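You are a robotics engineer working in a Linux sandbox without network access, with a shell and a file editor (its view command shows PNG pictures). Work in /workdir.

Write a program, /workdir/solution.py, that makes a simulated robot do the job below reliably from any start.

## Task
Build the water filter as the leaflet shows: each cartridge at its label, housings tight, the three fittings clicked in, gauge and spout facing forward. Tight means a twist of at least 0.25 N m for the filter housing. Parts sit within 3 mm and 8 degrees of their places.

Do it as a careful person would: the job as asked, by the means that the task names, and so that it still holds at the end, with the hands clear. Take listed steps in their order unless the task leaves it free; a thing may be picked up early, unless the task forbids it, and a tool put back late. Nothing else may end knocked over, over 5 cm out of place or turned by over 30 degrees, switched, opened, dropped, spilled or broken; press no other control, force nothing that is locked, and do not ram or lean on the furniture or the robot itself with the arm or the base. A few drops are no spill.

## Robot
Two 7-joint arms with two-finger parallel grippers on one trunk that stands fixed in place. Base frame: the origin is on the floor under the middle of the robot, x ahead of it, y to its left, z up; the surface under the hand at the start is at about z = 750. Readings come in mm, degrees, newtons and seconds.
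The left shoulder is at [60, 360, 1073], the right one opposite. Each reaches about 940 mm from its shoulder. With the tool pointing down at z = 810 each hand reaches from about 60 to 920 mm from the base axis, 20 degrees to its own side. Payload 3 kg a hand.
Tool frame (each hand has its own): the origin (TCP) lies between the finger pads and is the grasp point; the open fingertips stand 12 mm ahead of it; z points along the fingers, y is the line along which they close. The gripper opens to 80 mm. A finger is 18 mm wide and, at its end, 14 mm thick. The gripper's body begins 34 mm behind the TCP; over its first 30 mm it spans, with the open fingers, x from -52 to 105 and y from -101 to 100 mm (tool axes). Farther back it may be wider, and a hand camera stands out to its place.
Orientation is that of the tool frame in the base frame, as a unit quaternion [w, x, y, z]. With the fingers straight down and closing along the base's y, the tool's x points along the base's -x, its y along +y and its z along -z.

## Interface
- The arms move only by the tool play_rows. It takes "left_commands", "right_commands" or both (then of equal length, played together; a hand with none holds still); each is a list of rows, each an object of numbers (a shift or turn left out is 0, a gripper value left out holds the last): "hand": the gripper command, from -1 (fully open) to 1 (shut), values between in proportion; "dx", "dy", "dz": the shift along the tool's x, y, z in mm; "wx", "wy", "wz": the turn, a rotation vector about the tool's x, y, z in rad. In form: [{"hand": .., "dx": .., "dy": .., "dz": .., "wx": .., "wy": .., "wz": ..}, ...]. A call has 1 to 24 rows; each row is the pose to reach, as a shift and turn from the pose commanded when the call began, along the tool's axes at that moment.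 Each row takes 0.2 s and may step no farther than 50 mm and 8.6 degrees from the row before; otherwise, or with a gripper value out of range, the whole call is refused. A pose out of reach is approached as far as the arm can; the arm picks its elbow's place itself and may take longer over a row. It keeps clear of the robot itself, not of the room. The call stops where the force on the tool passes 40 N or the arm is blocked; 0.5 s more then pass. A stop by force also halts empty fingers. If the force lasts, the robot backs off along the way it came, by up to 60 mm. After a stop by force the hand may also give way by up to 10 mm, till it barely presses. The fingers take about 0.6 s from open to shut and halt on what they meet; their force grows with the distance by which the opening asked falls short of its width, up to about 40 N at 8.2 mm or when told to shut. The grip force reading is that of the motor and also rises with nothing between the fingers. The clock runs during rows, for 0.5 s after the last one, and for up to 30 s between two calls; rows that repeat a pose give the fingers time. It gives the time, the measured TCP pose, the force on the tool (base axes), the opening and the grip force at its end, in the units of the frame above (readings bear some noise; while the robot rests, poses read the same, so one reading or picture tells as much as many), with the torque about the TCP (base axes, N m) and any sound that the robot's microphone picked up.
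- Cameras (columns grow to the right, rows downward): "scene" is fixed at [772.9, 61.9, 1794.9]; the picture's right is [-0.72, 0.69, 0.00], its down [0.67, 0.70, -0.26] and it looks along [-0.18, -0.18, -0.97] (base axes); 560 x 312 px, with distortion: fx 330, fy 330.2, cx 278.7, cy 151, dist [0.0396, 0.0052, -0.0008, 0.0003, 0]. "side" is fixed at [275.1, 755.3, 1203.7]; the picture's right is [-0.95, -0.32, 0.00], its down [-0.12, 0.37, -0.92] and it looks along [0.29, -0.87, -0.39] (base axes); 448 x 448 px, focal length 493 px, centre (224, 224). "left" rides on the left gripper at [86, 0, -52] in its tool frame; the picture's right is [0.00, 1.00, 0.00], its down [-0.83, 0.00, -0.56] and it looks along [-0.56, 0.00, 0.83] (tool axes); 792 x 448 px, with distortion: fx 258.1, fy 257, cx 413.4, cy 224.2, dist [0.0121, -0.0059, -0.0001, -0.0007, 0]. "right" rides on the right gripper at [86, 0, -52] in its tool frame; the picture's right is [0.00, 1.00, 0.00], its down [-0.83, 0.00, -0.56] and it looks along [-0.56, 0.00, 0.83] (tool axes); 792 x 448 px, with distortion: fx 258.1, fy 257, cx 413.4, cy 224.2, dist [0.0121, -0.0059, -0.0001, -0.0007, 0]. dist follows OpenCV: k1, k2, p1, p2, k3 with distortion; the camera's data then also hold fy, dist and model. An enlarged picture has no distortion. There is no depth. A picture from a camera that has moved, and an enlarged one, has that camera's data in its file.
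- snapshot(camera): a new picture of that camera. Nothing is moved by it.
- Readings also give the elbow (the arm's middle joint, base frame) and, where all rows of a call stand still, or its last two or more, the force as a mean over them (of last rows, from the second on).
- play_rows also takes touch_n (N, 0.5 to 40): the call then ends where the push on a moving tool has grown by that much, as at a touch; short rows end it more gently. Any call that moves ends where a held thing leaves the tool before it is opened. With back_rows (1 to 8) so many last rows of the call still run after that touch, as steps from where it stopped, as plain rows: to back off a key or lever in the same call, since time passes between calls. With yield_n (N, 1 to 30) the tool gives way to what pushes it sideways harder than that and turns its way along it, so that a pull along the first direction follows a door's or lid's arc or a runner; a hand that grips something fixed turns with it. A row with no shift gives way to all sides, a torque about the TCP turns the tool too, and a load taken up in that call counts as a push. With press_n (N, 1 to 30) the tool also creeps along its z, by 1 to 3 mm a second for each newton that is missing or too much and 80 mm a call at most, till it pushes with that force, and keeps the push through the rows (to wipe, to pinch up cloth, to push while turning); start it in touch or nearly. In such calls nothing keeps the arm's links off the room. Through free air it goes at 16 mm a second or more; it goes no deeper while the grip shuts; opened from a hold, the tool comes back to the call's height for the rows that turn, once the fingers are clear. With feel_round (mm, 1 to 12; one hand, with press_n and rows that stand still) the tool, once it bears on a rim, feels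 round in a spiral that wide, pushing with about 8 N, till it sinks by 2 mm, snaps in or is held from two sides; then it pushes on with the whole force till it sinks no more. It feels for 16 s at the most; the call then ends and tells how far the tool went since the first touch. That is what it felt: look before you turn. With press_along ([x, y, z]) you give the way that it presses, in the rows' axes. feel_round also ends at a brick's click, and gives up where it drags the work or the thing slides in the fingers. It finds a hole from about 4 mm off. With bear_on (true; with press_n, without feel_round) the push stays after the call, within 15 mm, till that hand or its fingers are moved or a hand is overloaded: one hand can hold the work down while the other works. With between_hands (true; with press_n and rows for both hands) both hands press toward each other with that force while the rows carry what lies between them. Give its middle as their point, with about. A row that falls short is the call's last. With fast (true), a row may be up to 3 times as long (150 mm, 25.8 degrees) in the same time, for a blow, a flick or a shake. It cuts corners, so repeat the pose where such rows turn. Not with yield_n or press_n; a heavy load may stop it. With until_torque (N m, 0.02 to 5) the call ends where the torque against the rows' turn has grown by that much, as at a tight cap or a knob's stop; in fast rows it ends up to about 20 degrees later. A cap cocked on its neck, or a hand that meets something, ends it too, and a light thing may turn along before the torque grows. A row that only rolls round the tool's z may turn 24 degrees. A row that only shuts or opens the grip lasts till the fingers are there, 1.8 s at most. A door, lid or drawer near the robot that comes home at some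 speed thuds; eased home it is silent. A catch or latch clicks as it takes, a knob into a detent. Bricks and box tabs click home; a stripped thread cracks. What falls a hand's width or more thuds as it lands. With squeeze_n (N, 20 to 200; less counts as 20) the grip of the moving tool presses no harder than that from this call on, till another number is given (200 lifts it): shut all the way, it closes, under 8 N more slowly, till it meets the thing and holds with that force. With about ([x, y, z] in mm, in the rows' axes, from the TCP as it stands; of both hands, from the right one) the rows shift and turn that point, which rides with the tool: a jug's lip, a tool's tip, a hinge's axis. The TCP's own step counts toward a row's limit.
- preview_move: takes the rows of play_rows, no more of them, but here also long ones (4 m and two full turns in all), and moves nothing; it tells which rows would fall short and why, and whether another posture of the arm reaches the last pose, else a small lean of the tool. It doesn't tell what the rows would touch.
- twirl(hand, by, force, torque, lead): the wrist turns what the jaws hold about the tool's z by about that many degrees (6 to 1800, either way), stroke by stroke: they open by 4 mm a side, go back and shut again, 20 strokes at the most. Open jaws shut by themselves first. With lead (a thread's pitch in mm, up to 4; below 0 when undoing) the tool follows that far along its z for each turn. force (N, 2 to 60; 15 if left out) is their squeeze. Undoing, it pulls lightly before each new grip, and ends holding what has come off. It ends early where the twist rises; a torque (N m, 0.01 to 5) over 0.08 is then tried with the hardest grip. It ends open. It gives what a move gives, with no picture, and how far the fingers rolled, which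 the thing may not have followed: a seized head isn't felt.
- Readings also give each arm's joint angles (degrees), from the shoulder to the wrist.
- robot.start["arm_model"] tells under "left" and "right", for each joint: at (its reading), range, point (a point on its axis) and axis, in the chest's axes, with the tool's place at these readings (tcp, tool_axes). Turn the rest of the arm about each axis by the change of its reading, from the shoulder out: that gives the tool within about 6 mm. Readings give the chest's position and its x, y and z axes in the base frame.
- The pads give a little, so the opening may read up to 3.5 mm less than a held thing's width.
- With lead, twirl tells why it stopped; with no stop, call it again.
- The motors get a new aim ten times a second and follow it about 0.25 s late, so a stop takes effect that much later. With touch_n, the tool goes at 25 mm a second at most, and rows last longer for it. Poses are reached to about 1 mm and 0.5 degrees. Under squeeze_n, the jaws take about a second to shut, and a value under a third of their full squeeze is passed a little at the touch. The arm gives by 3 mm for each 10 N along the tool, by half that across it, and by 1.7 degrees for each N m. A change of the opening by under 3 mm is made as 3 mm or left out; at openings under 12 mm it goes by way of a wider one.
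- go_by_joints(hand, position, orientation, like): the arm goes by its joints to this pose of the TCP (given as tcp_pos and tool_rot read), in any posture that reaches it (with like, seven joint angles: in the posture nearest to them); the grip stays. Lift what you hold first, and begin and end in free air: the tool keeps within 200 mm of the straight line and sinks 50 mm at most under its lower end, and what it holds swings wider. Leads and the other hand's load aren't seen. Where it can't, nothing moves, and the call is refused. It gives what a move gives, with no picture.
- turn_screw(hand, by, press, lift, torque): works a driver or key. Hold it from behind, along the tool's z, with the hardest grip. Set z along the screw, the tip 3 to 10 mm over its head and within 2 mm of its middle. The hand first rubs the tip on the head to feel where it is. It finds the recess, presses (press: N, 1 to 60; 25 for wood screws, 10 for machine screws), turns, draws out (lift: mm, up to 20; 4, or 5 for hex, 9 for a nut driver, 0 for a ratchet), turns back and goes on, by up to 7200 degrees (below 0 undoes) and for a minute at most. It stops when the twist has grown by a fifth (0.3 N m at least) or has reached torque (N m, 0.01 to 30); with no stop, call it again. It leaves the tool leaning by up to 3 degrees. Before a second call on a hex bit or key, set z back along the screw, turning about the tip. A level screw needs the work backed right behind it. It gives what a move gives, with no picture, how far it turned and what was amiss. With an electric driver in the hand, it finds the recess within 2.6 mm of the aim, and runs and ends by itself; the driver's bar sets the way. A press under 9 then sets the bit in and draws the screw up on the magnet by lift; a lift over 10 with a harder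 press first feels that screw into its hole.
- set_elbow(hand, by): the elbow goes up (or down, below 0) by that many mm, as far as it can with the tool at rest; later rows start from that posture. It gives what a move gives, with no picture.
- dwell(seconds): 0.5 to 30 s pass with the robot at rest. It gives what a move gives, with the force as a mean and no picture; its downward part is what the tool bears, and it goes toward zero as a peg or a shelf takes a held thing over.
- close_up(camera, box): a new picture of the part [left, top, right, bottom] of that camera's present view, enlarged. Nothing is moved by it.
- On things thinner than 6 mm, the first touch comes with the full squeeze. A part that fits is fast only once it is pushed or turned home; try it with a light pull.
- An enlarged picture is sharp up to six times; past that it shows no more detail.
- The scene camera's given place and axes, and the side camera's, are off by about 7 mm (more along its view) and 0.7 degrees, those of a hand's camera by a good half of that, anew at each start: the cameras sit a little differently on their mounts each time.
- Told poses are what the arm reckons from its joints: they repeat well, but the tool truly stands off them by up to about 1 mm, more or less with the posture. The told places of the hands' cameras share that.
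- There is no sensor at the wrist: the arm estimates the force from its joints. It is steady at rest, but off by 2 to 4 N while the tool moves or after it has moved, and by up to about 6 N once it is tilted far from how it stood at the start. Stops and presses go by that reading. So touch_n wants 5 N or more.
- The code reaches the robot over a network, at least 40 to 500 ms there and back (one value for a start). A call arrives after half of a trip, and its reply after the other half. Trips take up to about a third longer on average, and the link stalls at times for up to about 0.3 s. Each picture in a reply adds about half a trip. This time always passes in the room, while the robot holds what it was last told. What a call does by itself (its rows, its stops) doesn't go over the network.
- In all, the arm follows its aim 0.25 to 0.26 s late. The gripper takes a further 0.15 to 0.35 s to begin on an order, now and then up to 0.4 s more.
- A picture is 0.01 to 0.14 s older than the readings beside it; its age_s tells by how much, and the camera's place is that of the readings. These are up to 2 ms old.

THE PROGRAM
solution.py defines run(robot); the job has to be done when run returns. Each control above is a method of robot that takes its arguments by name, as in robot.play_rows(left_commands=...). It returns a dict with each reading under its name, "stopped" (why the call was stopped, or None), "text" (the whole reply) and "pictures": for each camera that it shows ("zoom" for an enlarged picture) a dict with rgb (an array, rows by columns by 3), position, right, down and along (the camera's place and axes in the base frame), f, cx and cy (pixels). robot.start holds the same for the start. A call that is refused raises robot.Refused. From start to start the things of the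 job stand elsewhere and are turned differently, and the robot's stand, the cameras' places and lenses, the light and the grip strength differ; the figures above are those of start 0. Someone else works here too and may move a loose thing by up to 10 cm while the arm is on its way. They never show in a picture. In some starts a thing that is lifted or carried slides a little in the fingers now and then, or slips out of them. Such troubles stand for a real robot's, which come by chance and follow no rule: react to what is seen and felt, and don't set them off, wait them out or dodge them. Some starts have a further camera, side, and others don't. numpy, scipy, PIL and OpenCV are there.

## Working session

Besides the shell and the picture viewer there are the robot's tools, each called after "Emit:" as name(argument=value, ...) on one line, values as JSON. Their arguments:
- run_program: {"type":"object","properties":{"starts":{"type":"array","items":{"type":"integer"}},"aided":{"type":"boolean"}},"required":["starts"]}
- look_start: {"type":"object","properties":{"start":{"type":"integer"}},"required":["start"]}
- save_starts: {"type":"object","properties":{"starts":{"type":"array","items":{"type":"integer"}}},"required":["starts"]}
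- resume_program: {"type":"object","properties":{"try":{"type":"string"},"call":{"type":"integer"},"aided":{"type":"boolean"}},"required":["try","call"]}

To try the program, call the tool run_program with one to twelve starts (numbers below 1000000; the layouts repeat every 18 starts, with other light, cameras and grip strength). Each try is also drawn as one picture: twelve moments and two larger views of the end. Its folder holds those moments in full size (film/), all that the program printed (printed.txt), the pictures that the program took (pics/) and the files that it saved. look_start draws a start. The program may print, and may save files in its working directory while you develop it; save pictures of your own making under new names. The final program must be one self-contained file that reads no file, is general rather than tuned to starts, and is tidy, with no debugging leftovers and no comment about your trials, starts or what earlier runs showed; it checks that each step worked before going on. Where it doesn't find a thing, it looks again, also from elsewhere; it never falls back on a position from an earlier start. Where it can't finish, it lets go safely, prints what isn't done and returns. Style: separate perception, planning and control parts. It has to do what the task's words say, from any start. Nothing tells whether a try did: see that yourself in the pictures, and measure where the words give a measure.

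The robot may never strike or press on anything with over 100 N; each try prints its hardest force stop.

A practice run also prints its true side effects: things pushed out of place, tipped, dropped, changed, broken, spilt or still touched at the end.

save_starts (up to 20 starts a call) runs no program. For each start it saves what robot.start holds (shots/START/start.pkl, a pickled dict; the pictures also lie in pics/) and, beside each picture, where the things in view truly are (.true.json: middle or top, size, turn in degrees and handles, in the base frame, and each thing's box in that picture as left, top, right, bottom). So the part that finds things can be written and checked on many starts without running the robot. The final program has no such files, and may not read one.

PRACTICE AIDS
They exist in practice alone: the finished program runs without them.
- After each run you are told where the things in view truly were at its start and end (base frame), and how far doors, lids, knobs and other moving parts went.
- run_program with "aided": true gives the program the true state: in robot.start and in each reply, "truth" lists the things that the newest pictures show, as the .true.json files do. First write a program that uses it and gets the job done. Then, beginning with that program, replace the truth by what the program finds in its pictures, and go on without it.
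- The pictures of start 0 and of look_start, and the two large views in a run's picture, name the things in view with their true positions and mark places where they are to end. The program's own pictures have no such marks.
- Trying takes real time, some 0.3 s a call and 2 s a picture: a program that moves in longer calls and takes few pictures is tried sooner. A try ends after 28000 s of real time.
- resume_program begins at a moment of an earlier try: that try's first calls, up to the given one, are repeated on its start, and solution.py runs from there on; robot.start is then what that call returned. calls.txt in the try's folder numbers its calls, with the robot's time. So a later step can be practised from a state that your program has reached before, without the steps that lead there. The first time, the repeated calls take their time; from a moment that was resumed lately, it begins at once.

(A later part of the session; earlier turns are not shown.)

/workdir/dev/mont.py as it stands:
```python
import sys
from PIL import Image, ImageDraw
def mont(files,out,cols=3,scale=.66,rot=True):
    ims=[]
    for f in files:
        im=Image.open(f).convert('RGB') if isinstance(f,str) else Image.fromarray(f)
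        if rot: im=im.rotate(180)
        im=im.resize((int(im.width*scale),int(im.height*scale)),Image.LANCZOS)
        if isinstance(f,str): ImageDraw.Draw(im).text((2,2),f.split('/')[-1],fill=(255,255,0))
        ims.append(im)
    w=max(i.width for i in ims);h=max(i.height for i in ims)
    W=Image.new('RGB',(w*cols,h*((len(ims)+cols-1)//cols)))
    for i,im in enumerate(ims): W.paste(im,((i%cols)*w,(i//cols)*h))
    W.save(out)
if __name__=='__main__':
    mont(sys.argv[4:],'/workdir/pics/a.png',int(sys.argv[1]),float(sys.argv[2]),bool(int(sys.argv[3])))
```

Emit:
run_program(starts=[18,20,21,23,25,28,33], aided=true)

```text
start 18: the program ran to its end; ended at 97 s after 90 calls; force stops 0; side effects: none; picture: runs/016_start18/film.png
truly, at the start (base frame, mm): sealing ring middle [495.0, 50.0, 765.0], turned -90.0 degrees; sediment cartridge middle [777.0, 129.0, 791.0], turned -172.0 degrees; end cap middle [625.0, 260.0, 761.0], turned -90.0 degrees; sealing ring middle [495.0, -35.0, 765.0], turned -90.0 degrees; carbon cartridge middle [630.0, 180.0, 793.0], turned -90.0 degrees; end cap middle [545.0, 265.0, 761.0], turned -90.0 degrees; sealing ring middle [495.0, -120.0, 765.0], turned -90.0 degrees; mineral cartridge middle [710.0, 260.0, 793.0], turned -90.0 degrees; end cap middle [545.0, 180.0, 761.0], turned -90.0 degrees; filter housing middle [713.0, -259.0, 783.0], turned -133.0 degrees; filter housing middle [710.0, -372.0, 782.0], turned -90.0 degrees; filter housing middle [570.0, -325.0, 783.0], turned 81.0 degrees; hose connector middle [462.0, 178.0, 763.0], turned -89.0 degrees; pressure gauge middle [480.0, 251.0, 763.0], turned 67.0 degrees; spout middle [492.0, -270.0, 815.0], turned -90.0 degrees; filter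 kit board middle [590.0, -35.0, 759.0], turned -90.0 degrees
truly, at the end (base frame, mm): sealing ring middle [495.0, 50.0, 765.0], turned -90.0 degrees; sediment cartridge middle [777.0, 129.0, 791.0], turned -172.0 degrees; end cap middle [625.0, 260.0, 761.0], turned -90.0 degrees; sealing ring middle [495.0, -35.0, 765.0], turned -90.0 degrees; carbon cartridge middle [630.0, 180.0, 793.0], turned -90.0 degrees; end cap middle [545.0, 265.0, 761.0], turned -90.0 degrees; sealing ring middle [495.0, -120.0, 765.0], turned -90.0 degrees; mineral cartridge middle [710.0, 260.0, 793.0], turned -90.0 degrees; end cap middle [545.0, 180.0, 761.0], turned -90.0 degrees; filter housing middle [713.0, -259.0, 783.0], turned -133.0 degrees; filter housing middle [710.0, -372.0, 782.0], turned -90.0 degrees; filter housing middle [570.0, -325.0, 783.0], turned 81.0 degrees; hose connector middle [462.0, 178.0, 763.0], turned -89.0 degrees; pressure gauge middle [480.0, 251.0, 763.0], turned 67.0 degrees; spout middle [492.0, -270.0, 815.0], turned -90.0 degrees; filter kit board middle [590.0, -35.0, 759.0], turned -90.0 degrees
truly, parts that move: spray bottle trigger turns from 0 (shut) to 20 (open) degrees: -0 at the start, -0 to -0 on the way, -0 at the end; red hot water paddle turns from 0 (shut) to 20 (open) degrees: -0 at the start, -0 to -0 on the way, -0 at the end
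29 97.1

start 20: the program ran to its end; ended at 121 s after 90 calls; force stops 0; side effects: none; picture: runs/016_start20/film.png
truly, at the start (base frame, mm): sealing ring middle [595.0, 50.0, 765.0], turned -90.0 degrees; sediment cartridge middle [871.0, 126.0, 791.0], turned 124.0 degrees; end cap middle [725.0, 260.0, 761.0], turned -90.0 degrees; sealing ring middle [595.0, -35.0, 765.0], turned -90.0 degrees; carbon cartridge middle [730.0, 180.0, 793.0], turned -90.0 degrees; end cap middle [645.0, 265.0, 761.0], turned -90.0 degrees; sealing ring middle [595.0, -120.0, 765.0], turned -90.0 degrees; mineral cartridge middle [810.0, 260.0, 793.0], turned -90.0 degrees; end cap middle [645.0, 180.0, 761.0], turned -90.0 degrees; filter housing middle [800.0, -250.0, 802.0], turned -90.0 degrees; filter housing middle [794.0, -356.0, 783.0], turned -169.0 degrees; filter housing middle [681.0, -310.0, 783.0], turned -145.0 degrees; hose connector middle [554.0, 262.0, 763.0], turned -34.0 degrees; pressure gauge middle [565.0, 220.0, 787.0], turned -90.0 degrees; spout middle [592.0, -270.0, 815.0], turned -90.0 degrees; filter base middle [741.0, -35.0, 783.0], turned -90.0 degrees
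truly, at the end (base frame, mm): sealing ring middle [595.0, 50.0, 765.0], turned -90.0 degrees; sediment cartridge middle [871.0, 126.0, 791.0], turned 124.0 degrees; end cap middle [725.0, 260.0, 761.0], turned -90.0 degrees; sealing ring middle [595.0, -35.0, 765.0], turned -90.0 degrees; carbon cartridge middle [730.0, 180.0, 793.0], turned -90.0 degrees; end cap middle [645.0, 265.0, 761.0], turned -90.0 degrees; sealing ring middle [595.0, -120.0, 765.0], turned -90.0 degrees; mineral cartridge middle [810.0, 260.0, 793.0], turned -90.0 degrees; end cap middle [645.0, 180.0, 761.0], turned -90.0 degrees; filter housing middle [800.0, -250.0, 802.0], turned -90.0 degrees; filter housing middle [794.0, -356.0, 783.0], turned -169.0 degrees; filter housing middle [681.0, -310.0, 783.0], turned -145.0 degrees; hose connector middle [554.0, 262.0, 763.0], turned -34.0 degrees; pressure gauge middle [565.0, 220.0, 787.0], turned -90.0 degrees; spout middle [592.0, -270.0, 815.0], turned -90.0 degrees; filter kit board middle [690.0, -35.0, 759.0], turned -90.0 degrees
truly, parts that move: red hot water paddle turns from 0 (shut) to 20 (open) degrees: -0 at the start, -0 to -0 on the way, -0 at the end; spray bottle trigger turns from 0 (shut) to 20 (open) degrees: -0 at the start, -0 to -0 on the way, -0 at the end
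29 121.1

start 21: the program ran to its end; ended at 91 s after 90 calls; force stops 0; side effects: none; picture: runs/016_start21/film.png
truly, at the start (base frame, mm): sealing ring middle [495.0, 150.0, 765.0], turned -90.0 degrees; sediment cartridge middle [750.0, 221.0, 793.0], turned 136.0 degrees; end cap middle [632.0, 370.0, 761.0], turned 87.0 degrees; sealing ring middle [495.0, 65.0, 765.0], turned -90.0 degrees; carbon cartridge middle [630.0, 280.0, 793.0], turned -90.0 degrees; end cap middle [560.0, 354.0, 761.0], turned -30.0 degrees; sealing ring middle [495.0, -20.0, 765.0], turned -90.0 degrees; mineral cartridge middle [710.0, 360.0, 793.0], turned -90.0 degrees; end cap middle [544.0, 220.0, 761.0], turned -170.0 degrees; filter housing middle [700.0, -150.0, 802.0], turned -90.0 degrees; filter housing middle [730.0, -232.0, 783.0], turned -87.0 degrees; filter housing middle [584.0, -190.0, 783.0], turned 21.0 degrees; hose connector middle [568.0, 292.0, 763.0], turned 11.0 degrees; pressure gauge middle [465.0, 320.0, 787.0], turned -90.0 degrees; spout middle [492.0, -170.0, 815.0], turned -90.0 degrees; leaflet middle [870.0, -175.0, 883.0], turned -90.0 degrees
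truly, at the end (base frame, mm): sealing ring middle [495.0, 150.0, 765.0], turned -90.0 degrees; sediment cartridge middle [750.0, 221.0, 793.0], turned 136.0 degrees; end cap middle [632.0, 370.0, 761.0], turned 87.0 degrees; sealing ring middle [495.0, 65.0, 765.0], turned -90.0 degrees; carbon cartridge middle [630.0, 280.0, 793.0], turned -90.0 degrees; end cap middle [560.0, 354.0, 761.0], turned -30.0 degrees; sealing ring middle [495.0, -20.0, 765.0], turned -90.0 degrees; mineral cartridge middle [710.0, 360.0, 793.0], turned -90.0 degrees; end cap middle [544.0, 220.0, 761.0], turned -170.0 degrees; filter housing middle [700.0, -150.0, 802.0], turned -90.0 degrees; filter housing middle [730.0, -232.0, 783.0], turned -87.0 degrees; filter housing middle [584.0, -190.0, 783.0], turned 21.0 degrees; hose connector middle [568.0, 292.0, 763.0], turned 11.0 degrees; pressure gauge middle [465.0, 320.0, 787.0], turned -90.0 degrees; spout middle [492.0, -170.0, 815.0], turned -90.0 degrees; filter kit board middle [590.0, 65.0, 759.0], turned -90.0 degrees
truly, parts that move: spray bottle trigger turns from 0 (shut) to 20 (open) degrees: -0 at the start, -0 to -0 on the way, -0 at the end; red hot water paddle turns from 0 (shut) to 20 (open) degrees: -0 at the start, -0 to -0 on the way, -0 at the end
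29 91.2

start 23: the program ran to its end; ended at 110 s after 90 calls; force stops 0; side effects: none; picture: runs/016_start23/film.png
truly, at the start (base frame, mm): sealing ring middle [595.0, 50.0, 765.0], turned -90.0 degrees; sediment cartridge middle [840.0, 144.0, 793.0], turned 147.0 degrees; end cap middle [725.0, 260.0, 761.0], turned -90.0 degrees; sealing ring middle [595.0, -35.0, 765.0], turned -90.0 degrees; carbon cartridge middle [730.0, 180.0, 793.0], turned -90.0 degrees; end cap middle [645.0, 265.0, 761.0], turned -90.0 degrees; sealing ring middle [595.0, -120.0, 765.0], turned -90.0 degrees; mineral cartridge middle [810.0, 260.0, 793.0], turned -90.0 degrees; end cap middle [609.0, 134.0, 761.0], turned -140.0 degrees; filter housing middle [817.0, -258.0, 783.0], turned -65.0 degrees; filter housing middle [800.0, -335.0, 802.0], turned -90.0 degrees; filter housing middle [702.0, -316.0, 783.0], turned 41.0 degrees; hose connector middle [597.0, 203.0, 763.0], turned -80.0 degrees; pressure gauge middle [558.0, 255.0, 763.0], turned -102.0 degrees; spout middle [592.0, -270.0, 815.0], turned -90.0 degrees; filter kit board middle [690.0, -35.0, 759.0], turned -90.0 degrees
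truly, at the end (base frame, mm): sealing ring middle [595.0, 50.0, 765.0], turned -90.0 degrees; sediment cartridge middle [840.0, 144.0, 793.0], turned 147.0 degrees; end cap middle [725.0, 260.0, 761.0], turned -90.0 degrees; sealing ring middle [595.0, -35.0, 765.0], turned -90.0 degrees; carbon cartridge middle [730.0, 180.0, 793.0], turned -90.0 degrees; end cap middle [645.0, 265.0, 761.0], turned -90.0 degrees; sealing ring middle [595.0, -120.0, 765.0], turned -90.0 degrees; mineral cartridge middle [810.0, 260.0, 793.0], turned -90.0 degrees; end cap middle [609.0, 134.0, 761.0], turned -140.0 degrees; filter housing middle [817.0, -258.0, 783.0], turned -65.0 degrees; filter housing middle [800.0, -335.0, 802.0], turned -90.0 degrees; filter housing middle [702.0, -316.0, 783.0], turned 41.0 degrees; hose connector middle [597.0, 203.0, 763.0], turned -80.0 degrees; pressure gauge middle [558.0, 255.0, 763.0], turned -102.0 degrees; spout middle [592.0, -270.0, 815.0], turned -90.0 degrees; filter kit board middle [690.0, -35.0, 759.0], turned -90.0 degrees
truly, parts that move: red hot water paddle turns from 0 (shut) to 20 (open) degrees: -0 at the start, -0 to -0 on the way, -0 at the end; spray bottle trigger turns from 0 (shut) to 20 (open) degrees: -0 at the start, -0 to -0 on the way, -0 at the end
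29 109.7

start 25: the program ran to its end; ended at 107 s after 90 calls; force stops 0; side effects: none; picture: runs/016_start25/film.png
truly, at the start (base frame, mm): sealing ring middle [495.0, 100.0, 765.0], turned -90.0 degrees; sediment cartridge middle [860.0, 197.0, 788.0], turned -163.0 degrees; end cap middle [641.0, 283.0, 761.0], turned -58.0 degrees; sealing ring middle [495.0, 15.0, 765.0], turned -90.0 degrees; carbon cartridge middle [613.0, 213.0, 793.0], turned 92.0 degrees; end cap middle [545.0, 315.0, 761.0], turned -90.0 degrees; sealing ring middle [495.0, -70.0, 765.0], turned -90.0 degrees; mineral cartridge middle [710.0, 310.0, 793.0], turned -90.0 degrees; end cap middle [535.0, 244.0, 761.0], turned 43.0 degrees; filter housing middle [700.0, -200.0, 802.0], turned -90.0 degrees; filter housing middle [700.0, -285.0, 802.0], turned -90.0 degrees; filter housing middle [600.0, -269.0, 783.0], turned -47.0 degrees; hose connector middle [494.0, 154.0, 763.0], turned -106.0 degrees; pressure gauge middle [429.0, 290.0, 763.0], turned 14.0 degrees; spout middle [492.0, -220.0, 815.0], turned -90.0 degrees; filter base middle [642.0, 15.0, 783.0], turned -90.0 degrees
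truly, at the end (base frame, mm): sealing ring middle [495.0, 100.0, 765.0], turned -90.0 degrees; sediment cartridge middle [860.0, 197.0, 788.0], turned -163.0 degrees; end cap middle [641.0, 283.0, 761.0], turned -58.0 degrees; sealing ring middle [495.0, 15.0, 765.0], turned -90.0 degrees; carbon cartridge middle [613.0, 213.0, 793.0], turned 92.0 degrees; end cap middle [545.0, 315.0, 761.0], turned -90.0 degrees; sealing ring middle [495.0, -70.0, 765.0], turned -90.0 degrees; mineral cartridge middle [710.0, 310.0, 793.0], turned -90.0 degrees; end cap middle [535.0, 244.0, 761.0], turned 43.0 degrees; filter housing middle [700.0, -200.0, 802.0], turned -90.0 degrees; filter housing middle [700.0, -285.0, 802.0], turned -90.0 degrees; filter housing middle [600.0, -269.0, 783.0], turned -47.0 degrees; hose connector middle [494.0, 154.0, 763.0], turned -106.0 degrees; pressure gauge middle [429.0, 290.0, 763.0], turned 14.0 degrees; spout middle [492.0, -220.0, 815.0], turned -90.0 degrees; filter kit board middle [590.0, 15.0, 759.0], turned -90.0 degrees
truly, parts that move: spray bottle trigger turns from 0 (shut) to 20 (open) degrees: -0 at the start, -0 to -0 on the way, -0 at the end; red hot water paddle turns from 0 (shut) to 20 (open) degrees: -0 at the start, -0 to -0 on the way, -0 at the end
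29 106.7

start 28: the program ran to its end; ended at 115 s after 90 calls; force stops 0; side effects: none; picture: runs/016_start28/film.png
truly, at the start (base frame, mm): sealing ring middle [595.0, 50.0, 765.0], turned -90.0 degrees; sediment cartridge middle [872.0, 114.0, 791.0], turned -90.0 degrees; end cap middle [759.0, 264.0, 761.0], turned 24.0 degrees; sealing ring middle [595.0, -35.0, 765.0], turned -90.0 degrees; carbon cartridge middle [720.0, 198.0, 793.0], turned -2.0 degrees; end cap middle [639.0, 246.0, 761.0], turned 13.0 degrees; sealing ring middle [595.0, -120.0, 765.0], turned -90.0 degrees; mineral cartridge middle [826.0, 263.0, 793.0], turned 172.0 degrees; end cap middle [536.0, 183.0, 761.0], turned -1.0 degrees; filter housing middle [800.0, -250.0, 802.0], turned -90.0 degrees; filter housing middle [800.0, -335.0, 802.0], turned -90.0 degrees; filter housing middle [713.0, -308.0, 783.0], turned -133.0 degrees; hose connector middle [544.0, -10.0, 763.0], turned -49.0 degrees; pressure gauge middle [559.0, 257.0, 763.0], turned -141.0 degrees; spout middle [592.0, -270.0, 815.0], turned -90.0 degrees; filter kit board middle [690.0, -35.0, 759.0], turned -90.0 degrees
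truly, at the end (base frame, mm): sealing ring middle [595.0, 50.0, 765.0], turned -90.0 degrees; sediment cartridge middle [872.0, 114.0, 791.0], turned -90.0 degrees; end cap middle [759.0, 264.0, 761.0], turned 24.0 degrees; sealing ring middle [595.0, -35.0, 765.0], turned -90.0 degrees; carbon cartridge middle [720.0, 198.0, 793.0], turned -2.0 degrees; end cap middle [639.0, 246.0, 761.0], turned 13.0 degrees; sealing ring middle [595.0, -120.0, 765.0], turned -90.0 degrees; mineral cartridge middle [826.0, 263.0, 793.0], turned 172.0 degrees; end cap middle [536.0, 183.0, 761.0], turned -1.0 degrees; filter housing middle [800.0, -250.0, 802.0], turned -90.0 degrees; filter housing middle [800.0, -335.0, 802.0], turned -90.0 degrees; filter housing middle [713.0, -308.0, 783.0], turned -133.0 degrees; hose connector middle [544.0, -10.0, 763.0], turned -49.0 degrees; pressure gauge middle [559.0, 257.0, 763.0], turned -141.0 degrees; spout middle [592.0, -270.0, 815.0], turned -90.0 degrees; filter kit board middle [690.0, -35.0, 759.0], turned -90.0 degrees
truly, parts that move: red hot water paddle turns from 0 (shut) to 20 (open) degrees: -0 at the start, -0 to -0 on the way, -0 at the end; spray bottle trigger turns from 0 (shut) to 20 (open) degrees: -0 at the start, -0 to -0 on the way, -0 at the end
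29 115.2

start 33: the program ran to its end; ended at 114 s after 86 calls; force stops 0; side effects: none; picture: runs/016_start33/film.png
truly, at the start (base frame, mm): sealing ring middle [495.0, 50.0, 765.0], turned -90.0 degrees; sediment cartridge middle [779.0, 230.0, 790.0], turned -123.0 degrees; end cap middle [625.0, 260.0, 761.0], turned -90.0 degrees; sealing ring middle [495.0, -35.0, 765.0], turned -90.0 degrees; carbon cartridge middle [630.0, 180.0, 793.0], turned -90.0 degrees; end cap middle [545.0, 265.0, 761.0], turned -90.0 degrees; sealing ring middle [495.0, -120.0, 765.0], turned -90.0 degrees; mineral cartridge middle [692.0, 264.0, 793.0], turned -72.0 degrees; end cap middle [474.0, 188.0, 761.0], turned -2.0 degrees; filter housing middle [723.0, -266.0, 783.0], turned -163.0 degrees; filter housing middle [699.0, -366.0, 783.0], turned 180.0 degrees; filter housing middle [620.0, -292.0, 802.0], turned -90.0 degrees; hose connector middle [443.0, -158.0, 763.0], turned 30.0 degrees; pressure gauge middle [465.0, 264.0, 763.0], turned 16.0 degrees; spout middle [492.0, -270.0, 815.0], turned -90.0 degrees; red hot water paddle middle [954.0, 150.0, 950.0], turned to -0.0 degrees (shut 0.0, open 20.0)
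truly, at the end (base frame, mm): sealing ring middle [495.0, 50.0, 765.0], turned -90.0 degrees; sediment cartridge middle [779.0, 230.0, 790.0], turned -123.0 degrees; end cap middle [625.0, 260.0, 761.0], turned -90.0 degrees; sealing ring middle [495.0, -35.0, 765.0], turned -90.0 degrees; carbon cartridge middle [630.0, 180.0, 793.0], turned -90.0 degrees; end cap middle [545.0, 265.0, 761.0], turned -90.0 degrees; sealing ring middle [495.0, -120.0, 765.0], turned -90.0 degrees; mineral cartridge middle [692.0, 264.0, 793.0], turned -72.0 degrees; end cap middle [474.0, 188.0, 761.0], turned -2.0 degrees; filter housing middle [723.0, -266.0, 783.0], turned -163.0 degrees; filter housing middle [699.0, -366.0, 783.0], turned 180.0 degrees; filter housing middle [620.0, -292.0, 802.0], turned -90.0 degrees; hose connector middle [443.0, -158.0, 763.0], turned 30.0 degrees; pressure gauge middle [465.0, 264.0, 763.0], turned 16.0 degrees; spout middle [492.0, -270.0, 815.0], turned -90.0 degrees; filter kit board middle [590.0, -35.0, 759.0], turned -90.0 degrees
truly, parts that move: red hot water paddle turns from 0 (shut) to 20 (open) degrees: -0 at the start, -0 to -0 on the way, -0 at the end; spray bottle trigger turns from 0 (shut) to 20 (open) degrees: -0 at the start, -0 to -0 on the way, -0 at the end
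28 114.0
```

```bash
cd /workdir; python dev/mont.py 5 0.4 1 runs/015_start22/pics/*.png; ls runs/015_start22/pics/*.png | wc -l; du -sh runs; df -h . | tail -1
```

```text
33
509M	runs
/dev/vda        252G  2.0G   80G   3% /
```

View /workdir/pics/a.png

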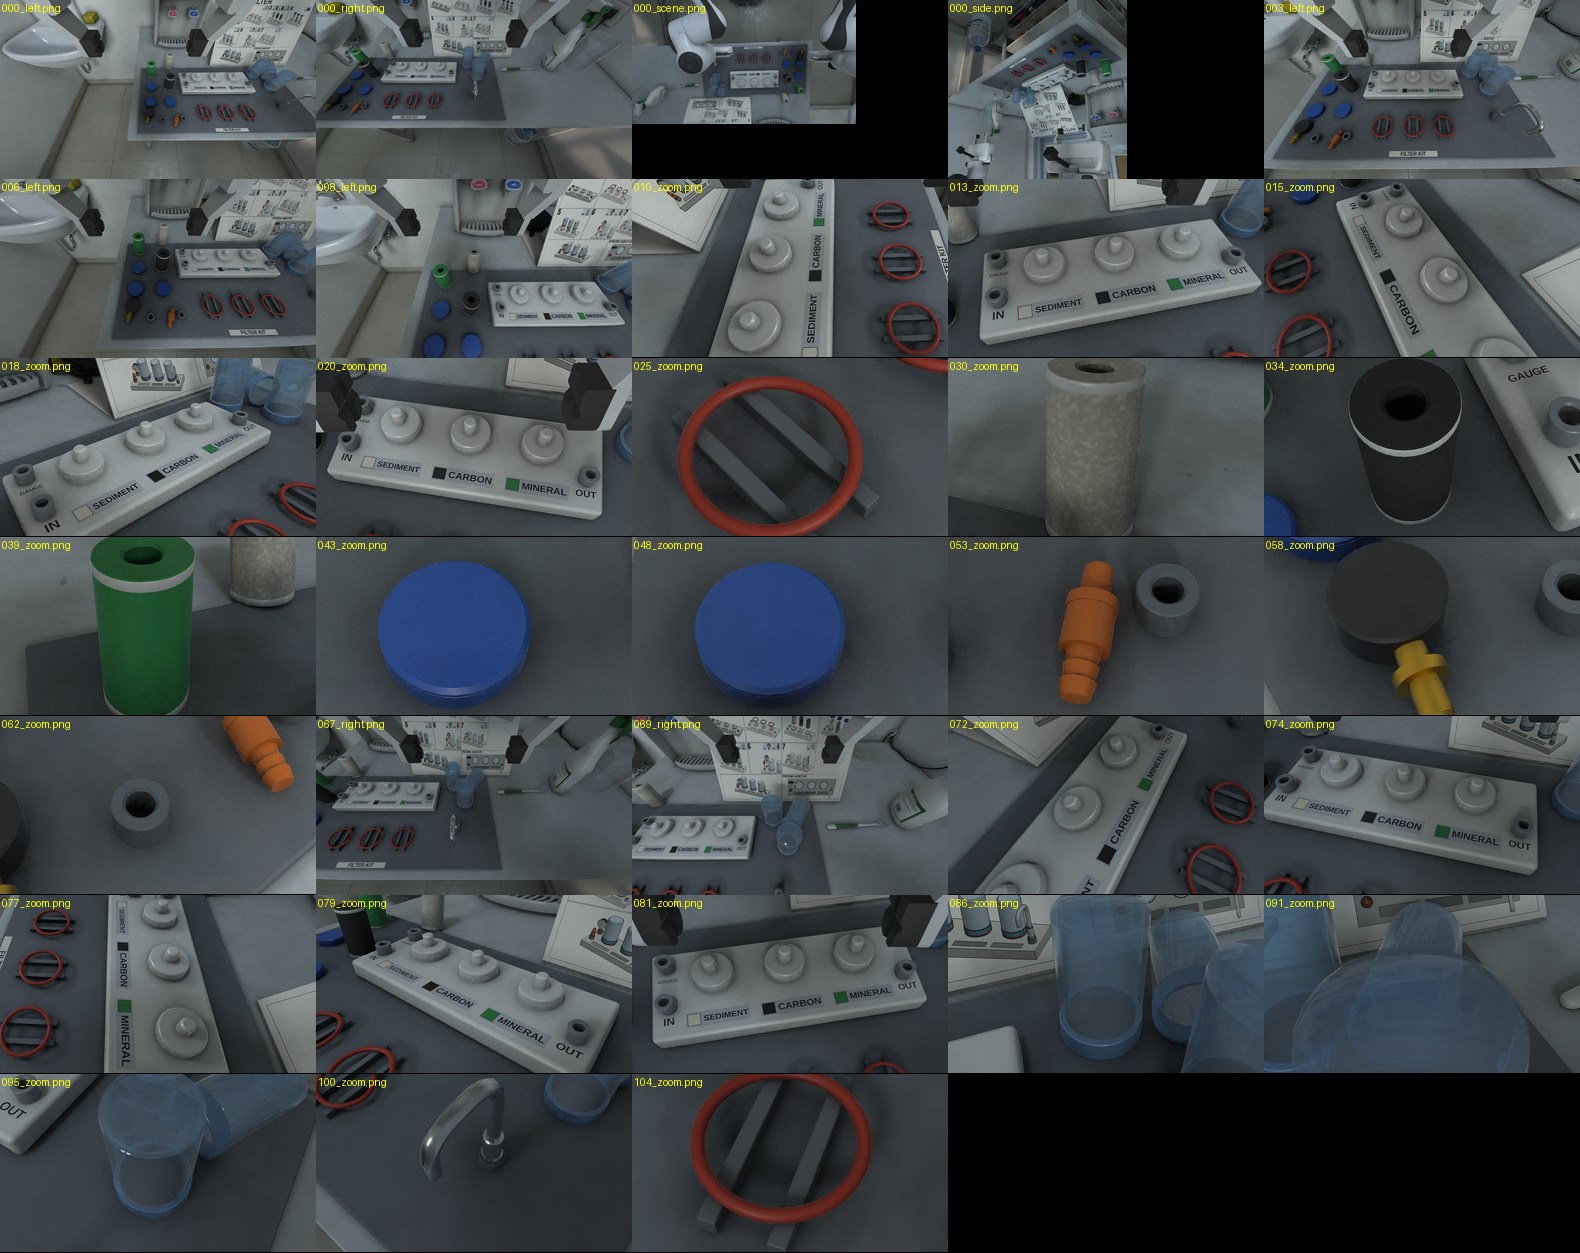

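```bash
cd /workdir && mkdir -p data src && for d in runs/015_start22 runs/016_*; do s=${d##*start}; mv $d/data.pkl data/$s.pkl; done; ls data
python - <<'E'
import pickle,numpy as np,cv2,glob
np.set_printoptions(precision=2,suppress=True,linewidth=200)
res={}
for f in sorted(glob.glob('data/*.pkl')):
    D=pickle.load(open(f,'rb'))
    b=np.mean([t['centre'] for t in D['truth'] if 'ring' in t['name']],0)+[95,0,0]; b[2]=0
    pts=[('mat',b+[-40,0,755]),('mat2',b+[-40,-150,755]),('base',b+[40,-40,783]),('table',b+[220,60,750])]
    for t in D['truth']:
        c=np.array(t['centre']); n=t['name']
        if 'housing' in n: pts.append((n+str(t['tilt']>40),c))
        if 'cartr' in n or 'end cap' in n or 'conn' in n: pts.append((n,c))
        if 'gauge' in n: pts.append((n,c+[0,0,12*(t['tilt']<40)]))
    for v in D['views']:
        if v['tag']!='survey': continue
        p=v['pic']; im=np.log(cv2.GaussianBlur(p['rgb'],(0,0),1.2).astype(np.float32)+12); med=np.median((im-im.mean(2,keepdims=True)).reshape(-1,3),0)
        for n,c in pts:
            q=np.array([p['right'],p['down'],p['along']])@(c-p['position']); u=(q[:2]/q[2]*p['f']+[p['cx'],p['cy']]).astype(int)
            if 150<u[0]<650 and 20<u[1]<330:
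                x=im[u[1],u[0]]-med; res.setdefault(n,[]).append([x.mean(),x[0]-x[1],x[2]-x[1],x[2]-x[0]])
for n,r in res.items():
    r=np.array(r); print(f'{n:22s}',len(r),'lum,r-g,b-g,b-r',*[np.percentile(r[:,i],[10,50,90]) for i in range(4)])
E
python - <<'E'
import pickle,sys
sys.path.insert(0,'/workdir/dev')
from mont import mont
ims=[]
for s in (18,20,21,23,25,28,33):
    D=pickle.load(open(f'/workdir/data/{s}.pkl','rb'))
    ims+=[v['pic']['rgb'] for v in D['views'] if 'gauge' in v['tag']][:1]+[v['pic']['rgb'] for v in D['views'] if 'spout' in v['tag']][:1]+[v['pic']['rgb'] for v in D['views'] if 'housing' in v['tag']][-2:]
mont(ims[:20],'/workdir/pics/a.png',4,.48,True)
E
```

```text
18.pkl
20.pkl
21.pkl
22.pkl
23.pkl
25.pkl
28.pkl
33.pkl
mat                    32 lum,r-g,b-g,b-r [4.23 4.42 4.65] [-0.04 -0.02 -0.  ] [0.02 0.04 0.07] [0.02 0.07 0.1 ]
mat2                   24 lum,r-g,b-g,b-r [4.38 4.48 4.69] [-0.03 -0.02  0.  ] [0.02 0.04 0.06] [0.04 0.06 0.09]
base                   40 lum,r-g,b-g,b-r [4.88 5.08 5.31] [0.   0.02 0.04] [-0.05 -0.02  0.01] [-0.08 -0.04  0.  ]
table                  40 lum,r-g,b-g,b-r [4.57 4.88 5.04] [-0.05 -0.01  0.  ] [-0.01  0.01  0.03] [-0.    0.02  0.08]
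sediment cartridge     22 lum,r-g,b-g,b-r [4.56 4.77 4.96] [0.01 0.03 0.05] [-0.09 -0.07 -0.06] [-0.14 -0.11 -0.08]
end cap                63 lum,r-g,b-g,b-r [3.95 4.18 4.41] [-0.43 -0.38 -0.33] [0.51 0.55 0.59] [0.84 0.92 1.01]
carbon cartridge       24 lum,r-g,b-g,b-r [3.26 3.61 3.86] [-0.02  0.01  0.04] [-0.    0.02  0.05] [-0.02  0.02  0.05]
mineral cartridge      24 lum,r-g,b-g,b-r [3.84 4.07 4.39] [-0.8  -0.75 -0.37] [-0.53 -0.52 -0.26] [0.11 0.23 0.28]
filter housingTrue     42 lum,r-g,b-g,b-r [4.53 4.64 5.09] [-0.16 -0.13 -0.09] [0.07 0.11 0.14] [0.15 0.25 0.29]
hose connector         16 lum,r-g,b-g,b-r [3.96 4.26 4.51] [0.53 0.57 0.61] [-0.69 -0.6  -0.48] [-1.29 -1.18 -1.01]
pressure gauge         8 lum,r-g,b-g,b-r [3.56 3.72 3.89] [-0.01  0.03  0.04] [-0.03  0.02  0.04] [-0.06  0.01  0.03]
filter housingFalse    33 lum,r-g,b-g,b-r [4.4  4.59 4.71] [-0.16 -0.13 -0.08] [0.07 0.11 0.14] [0.14 0.25 0.3 ]
```

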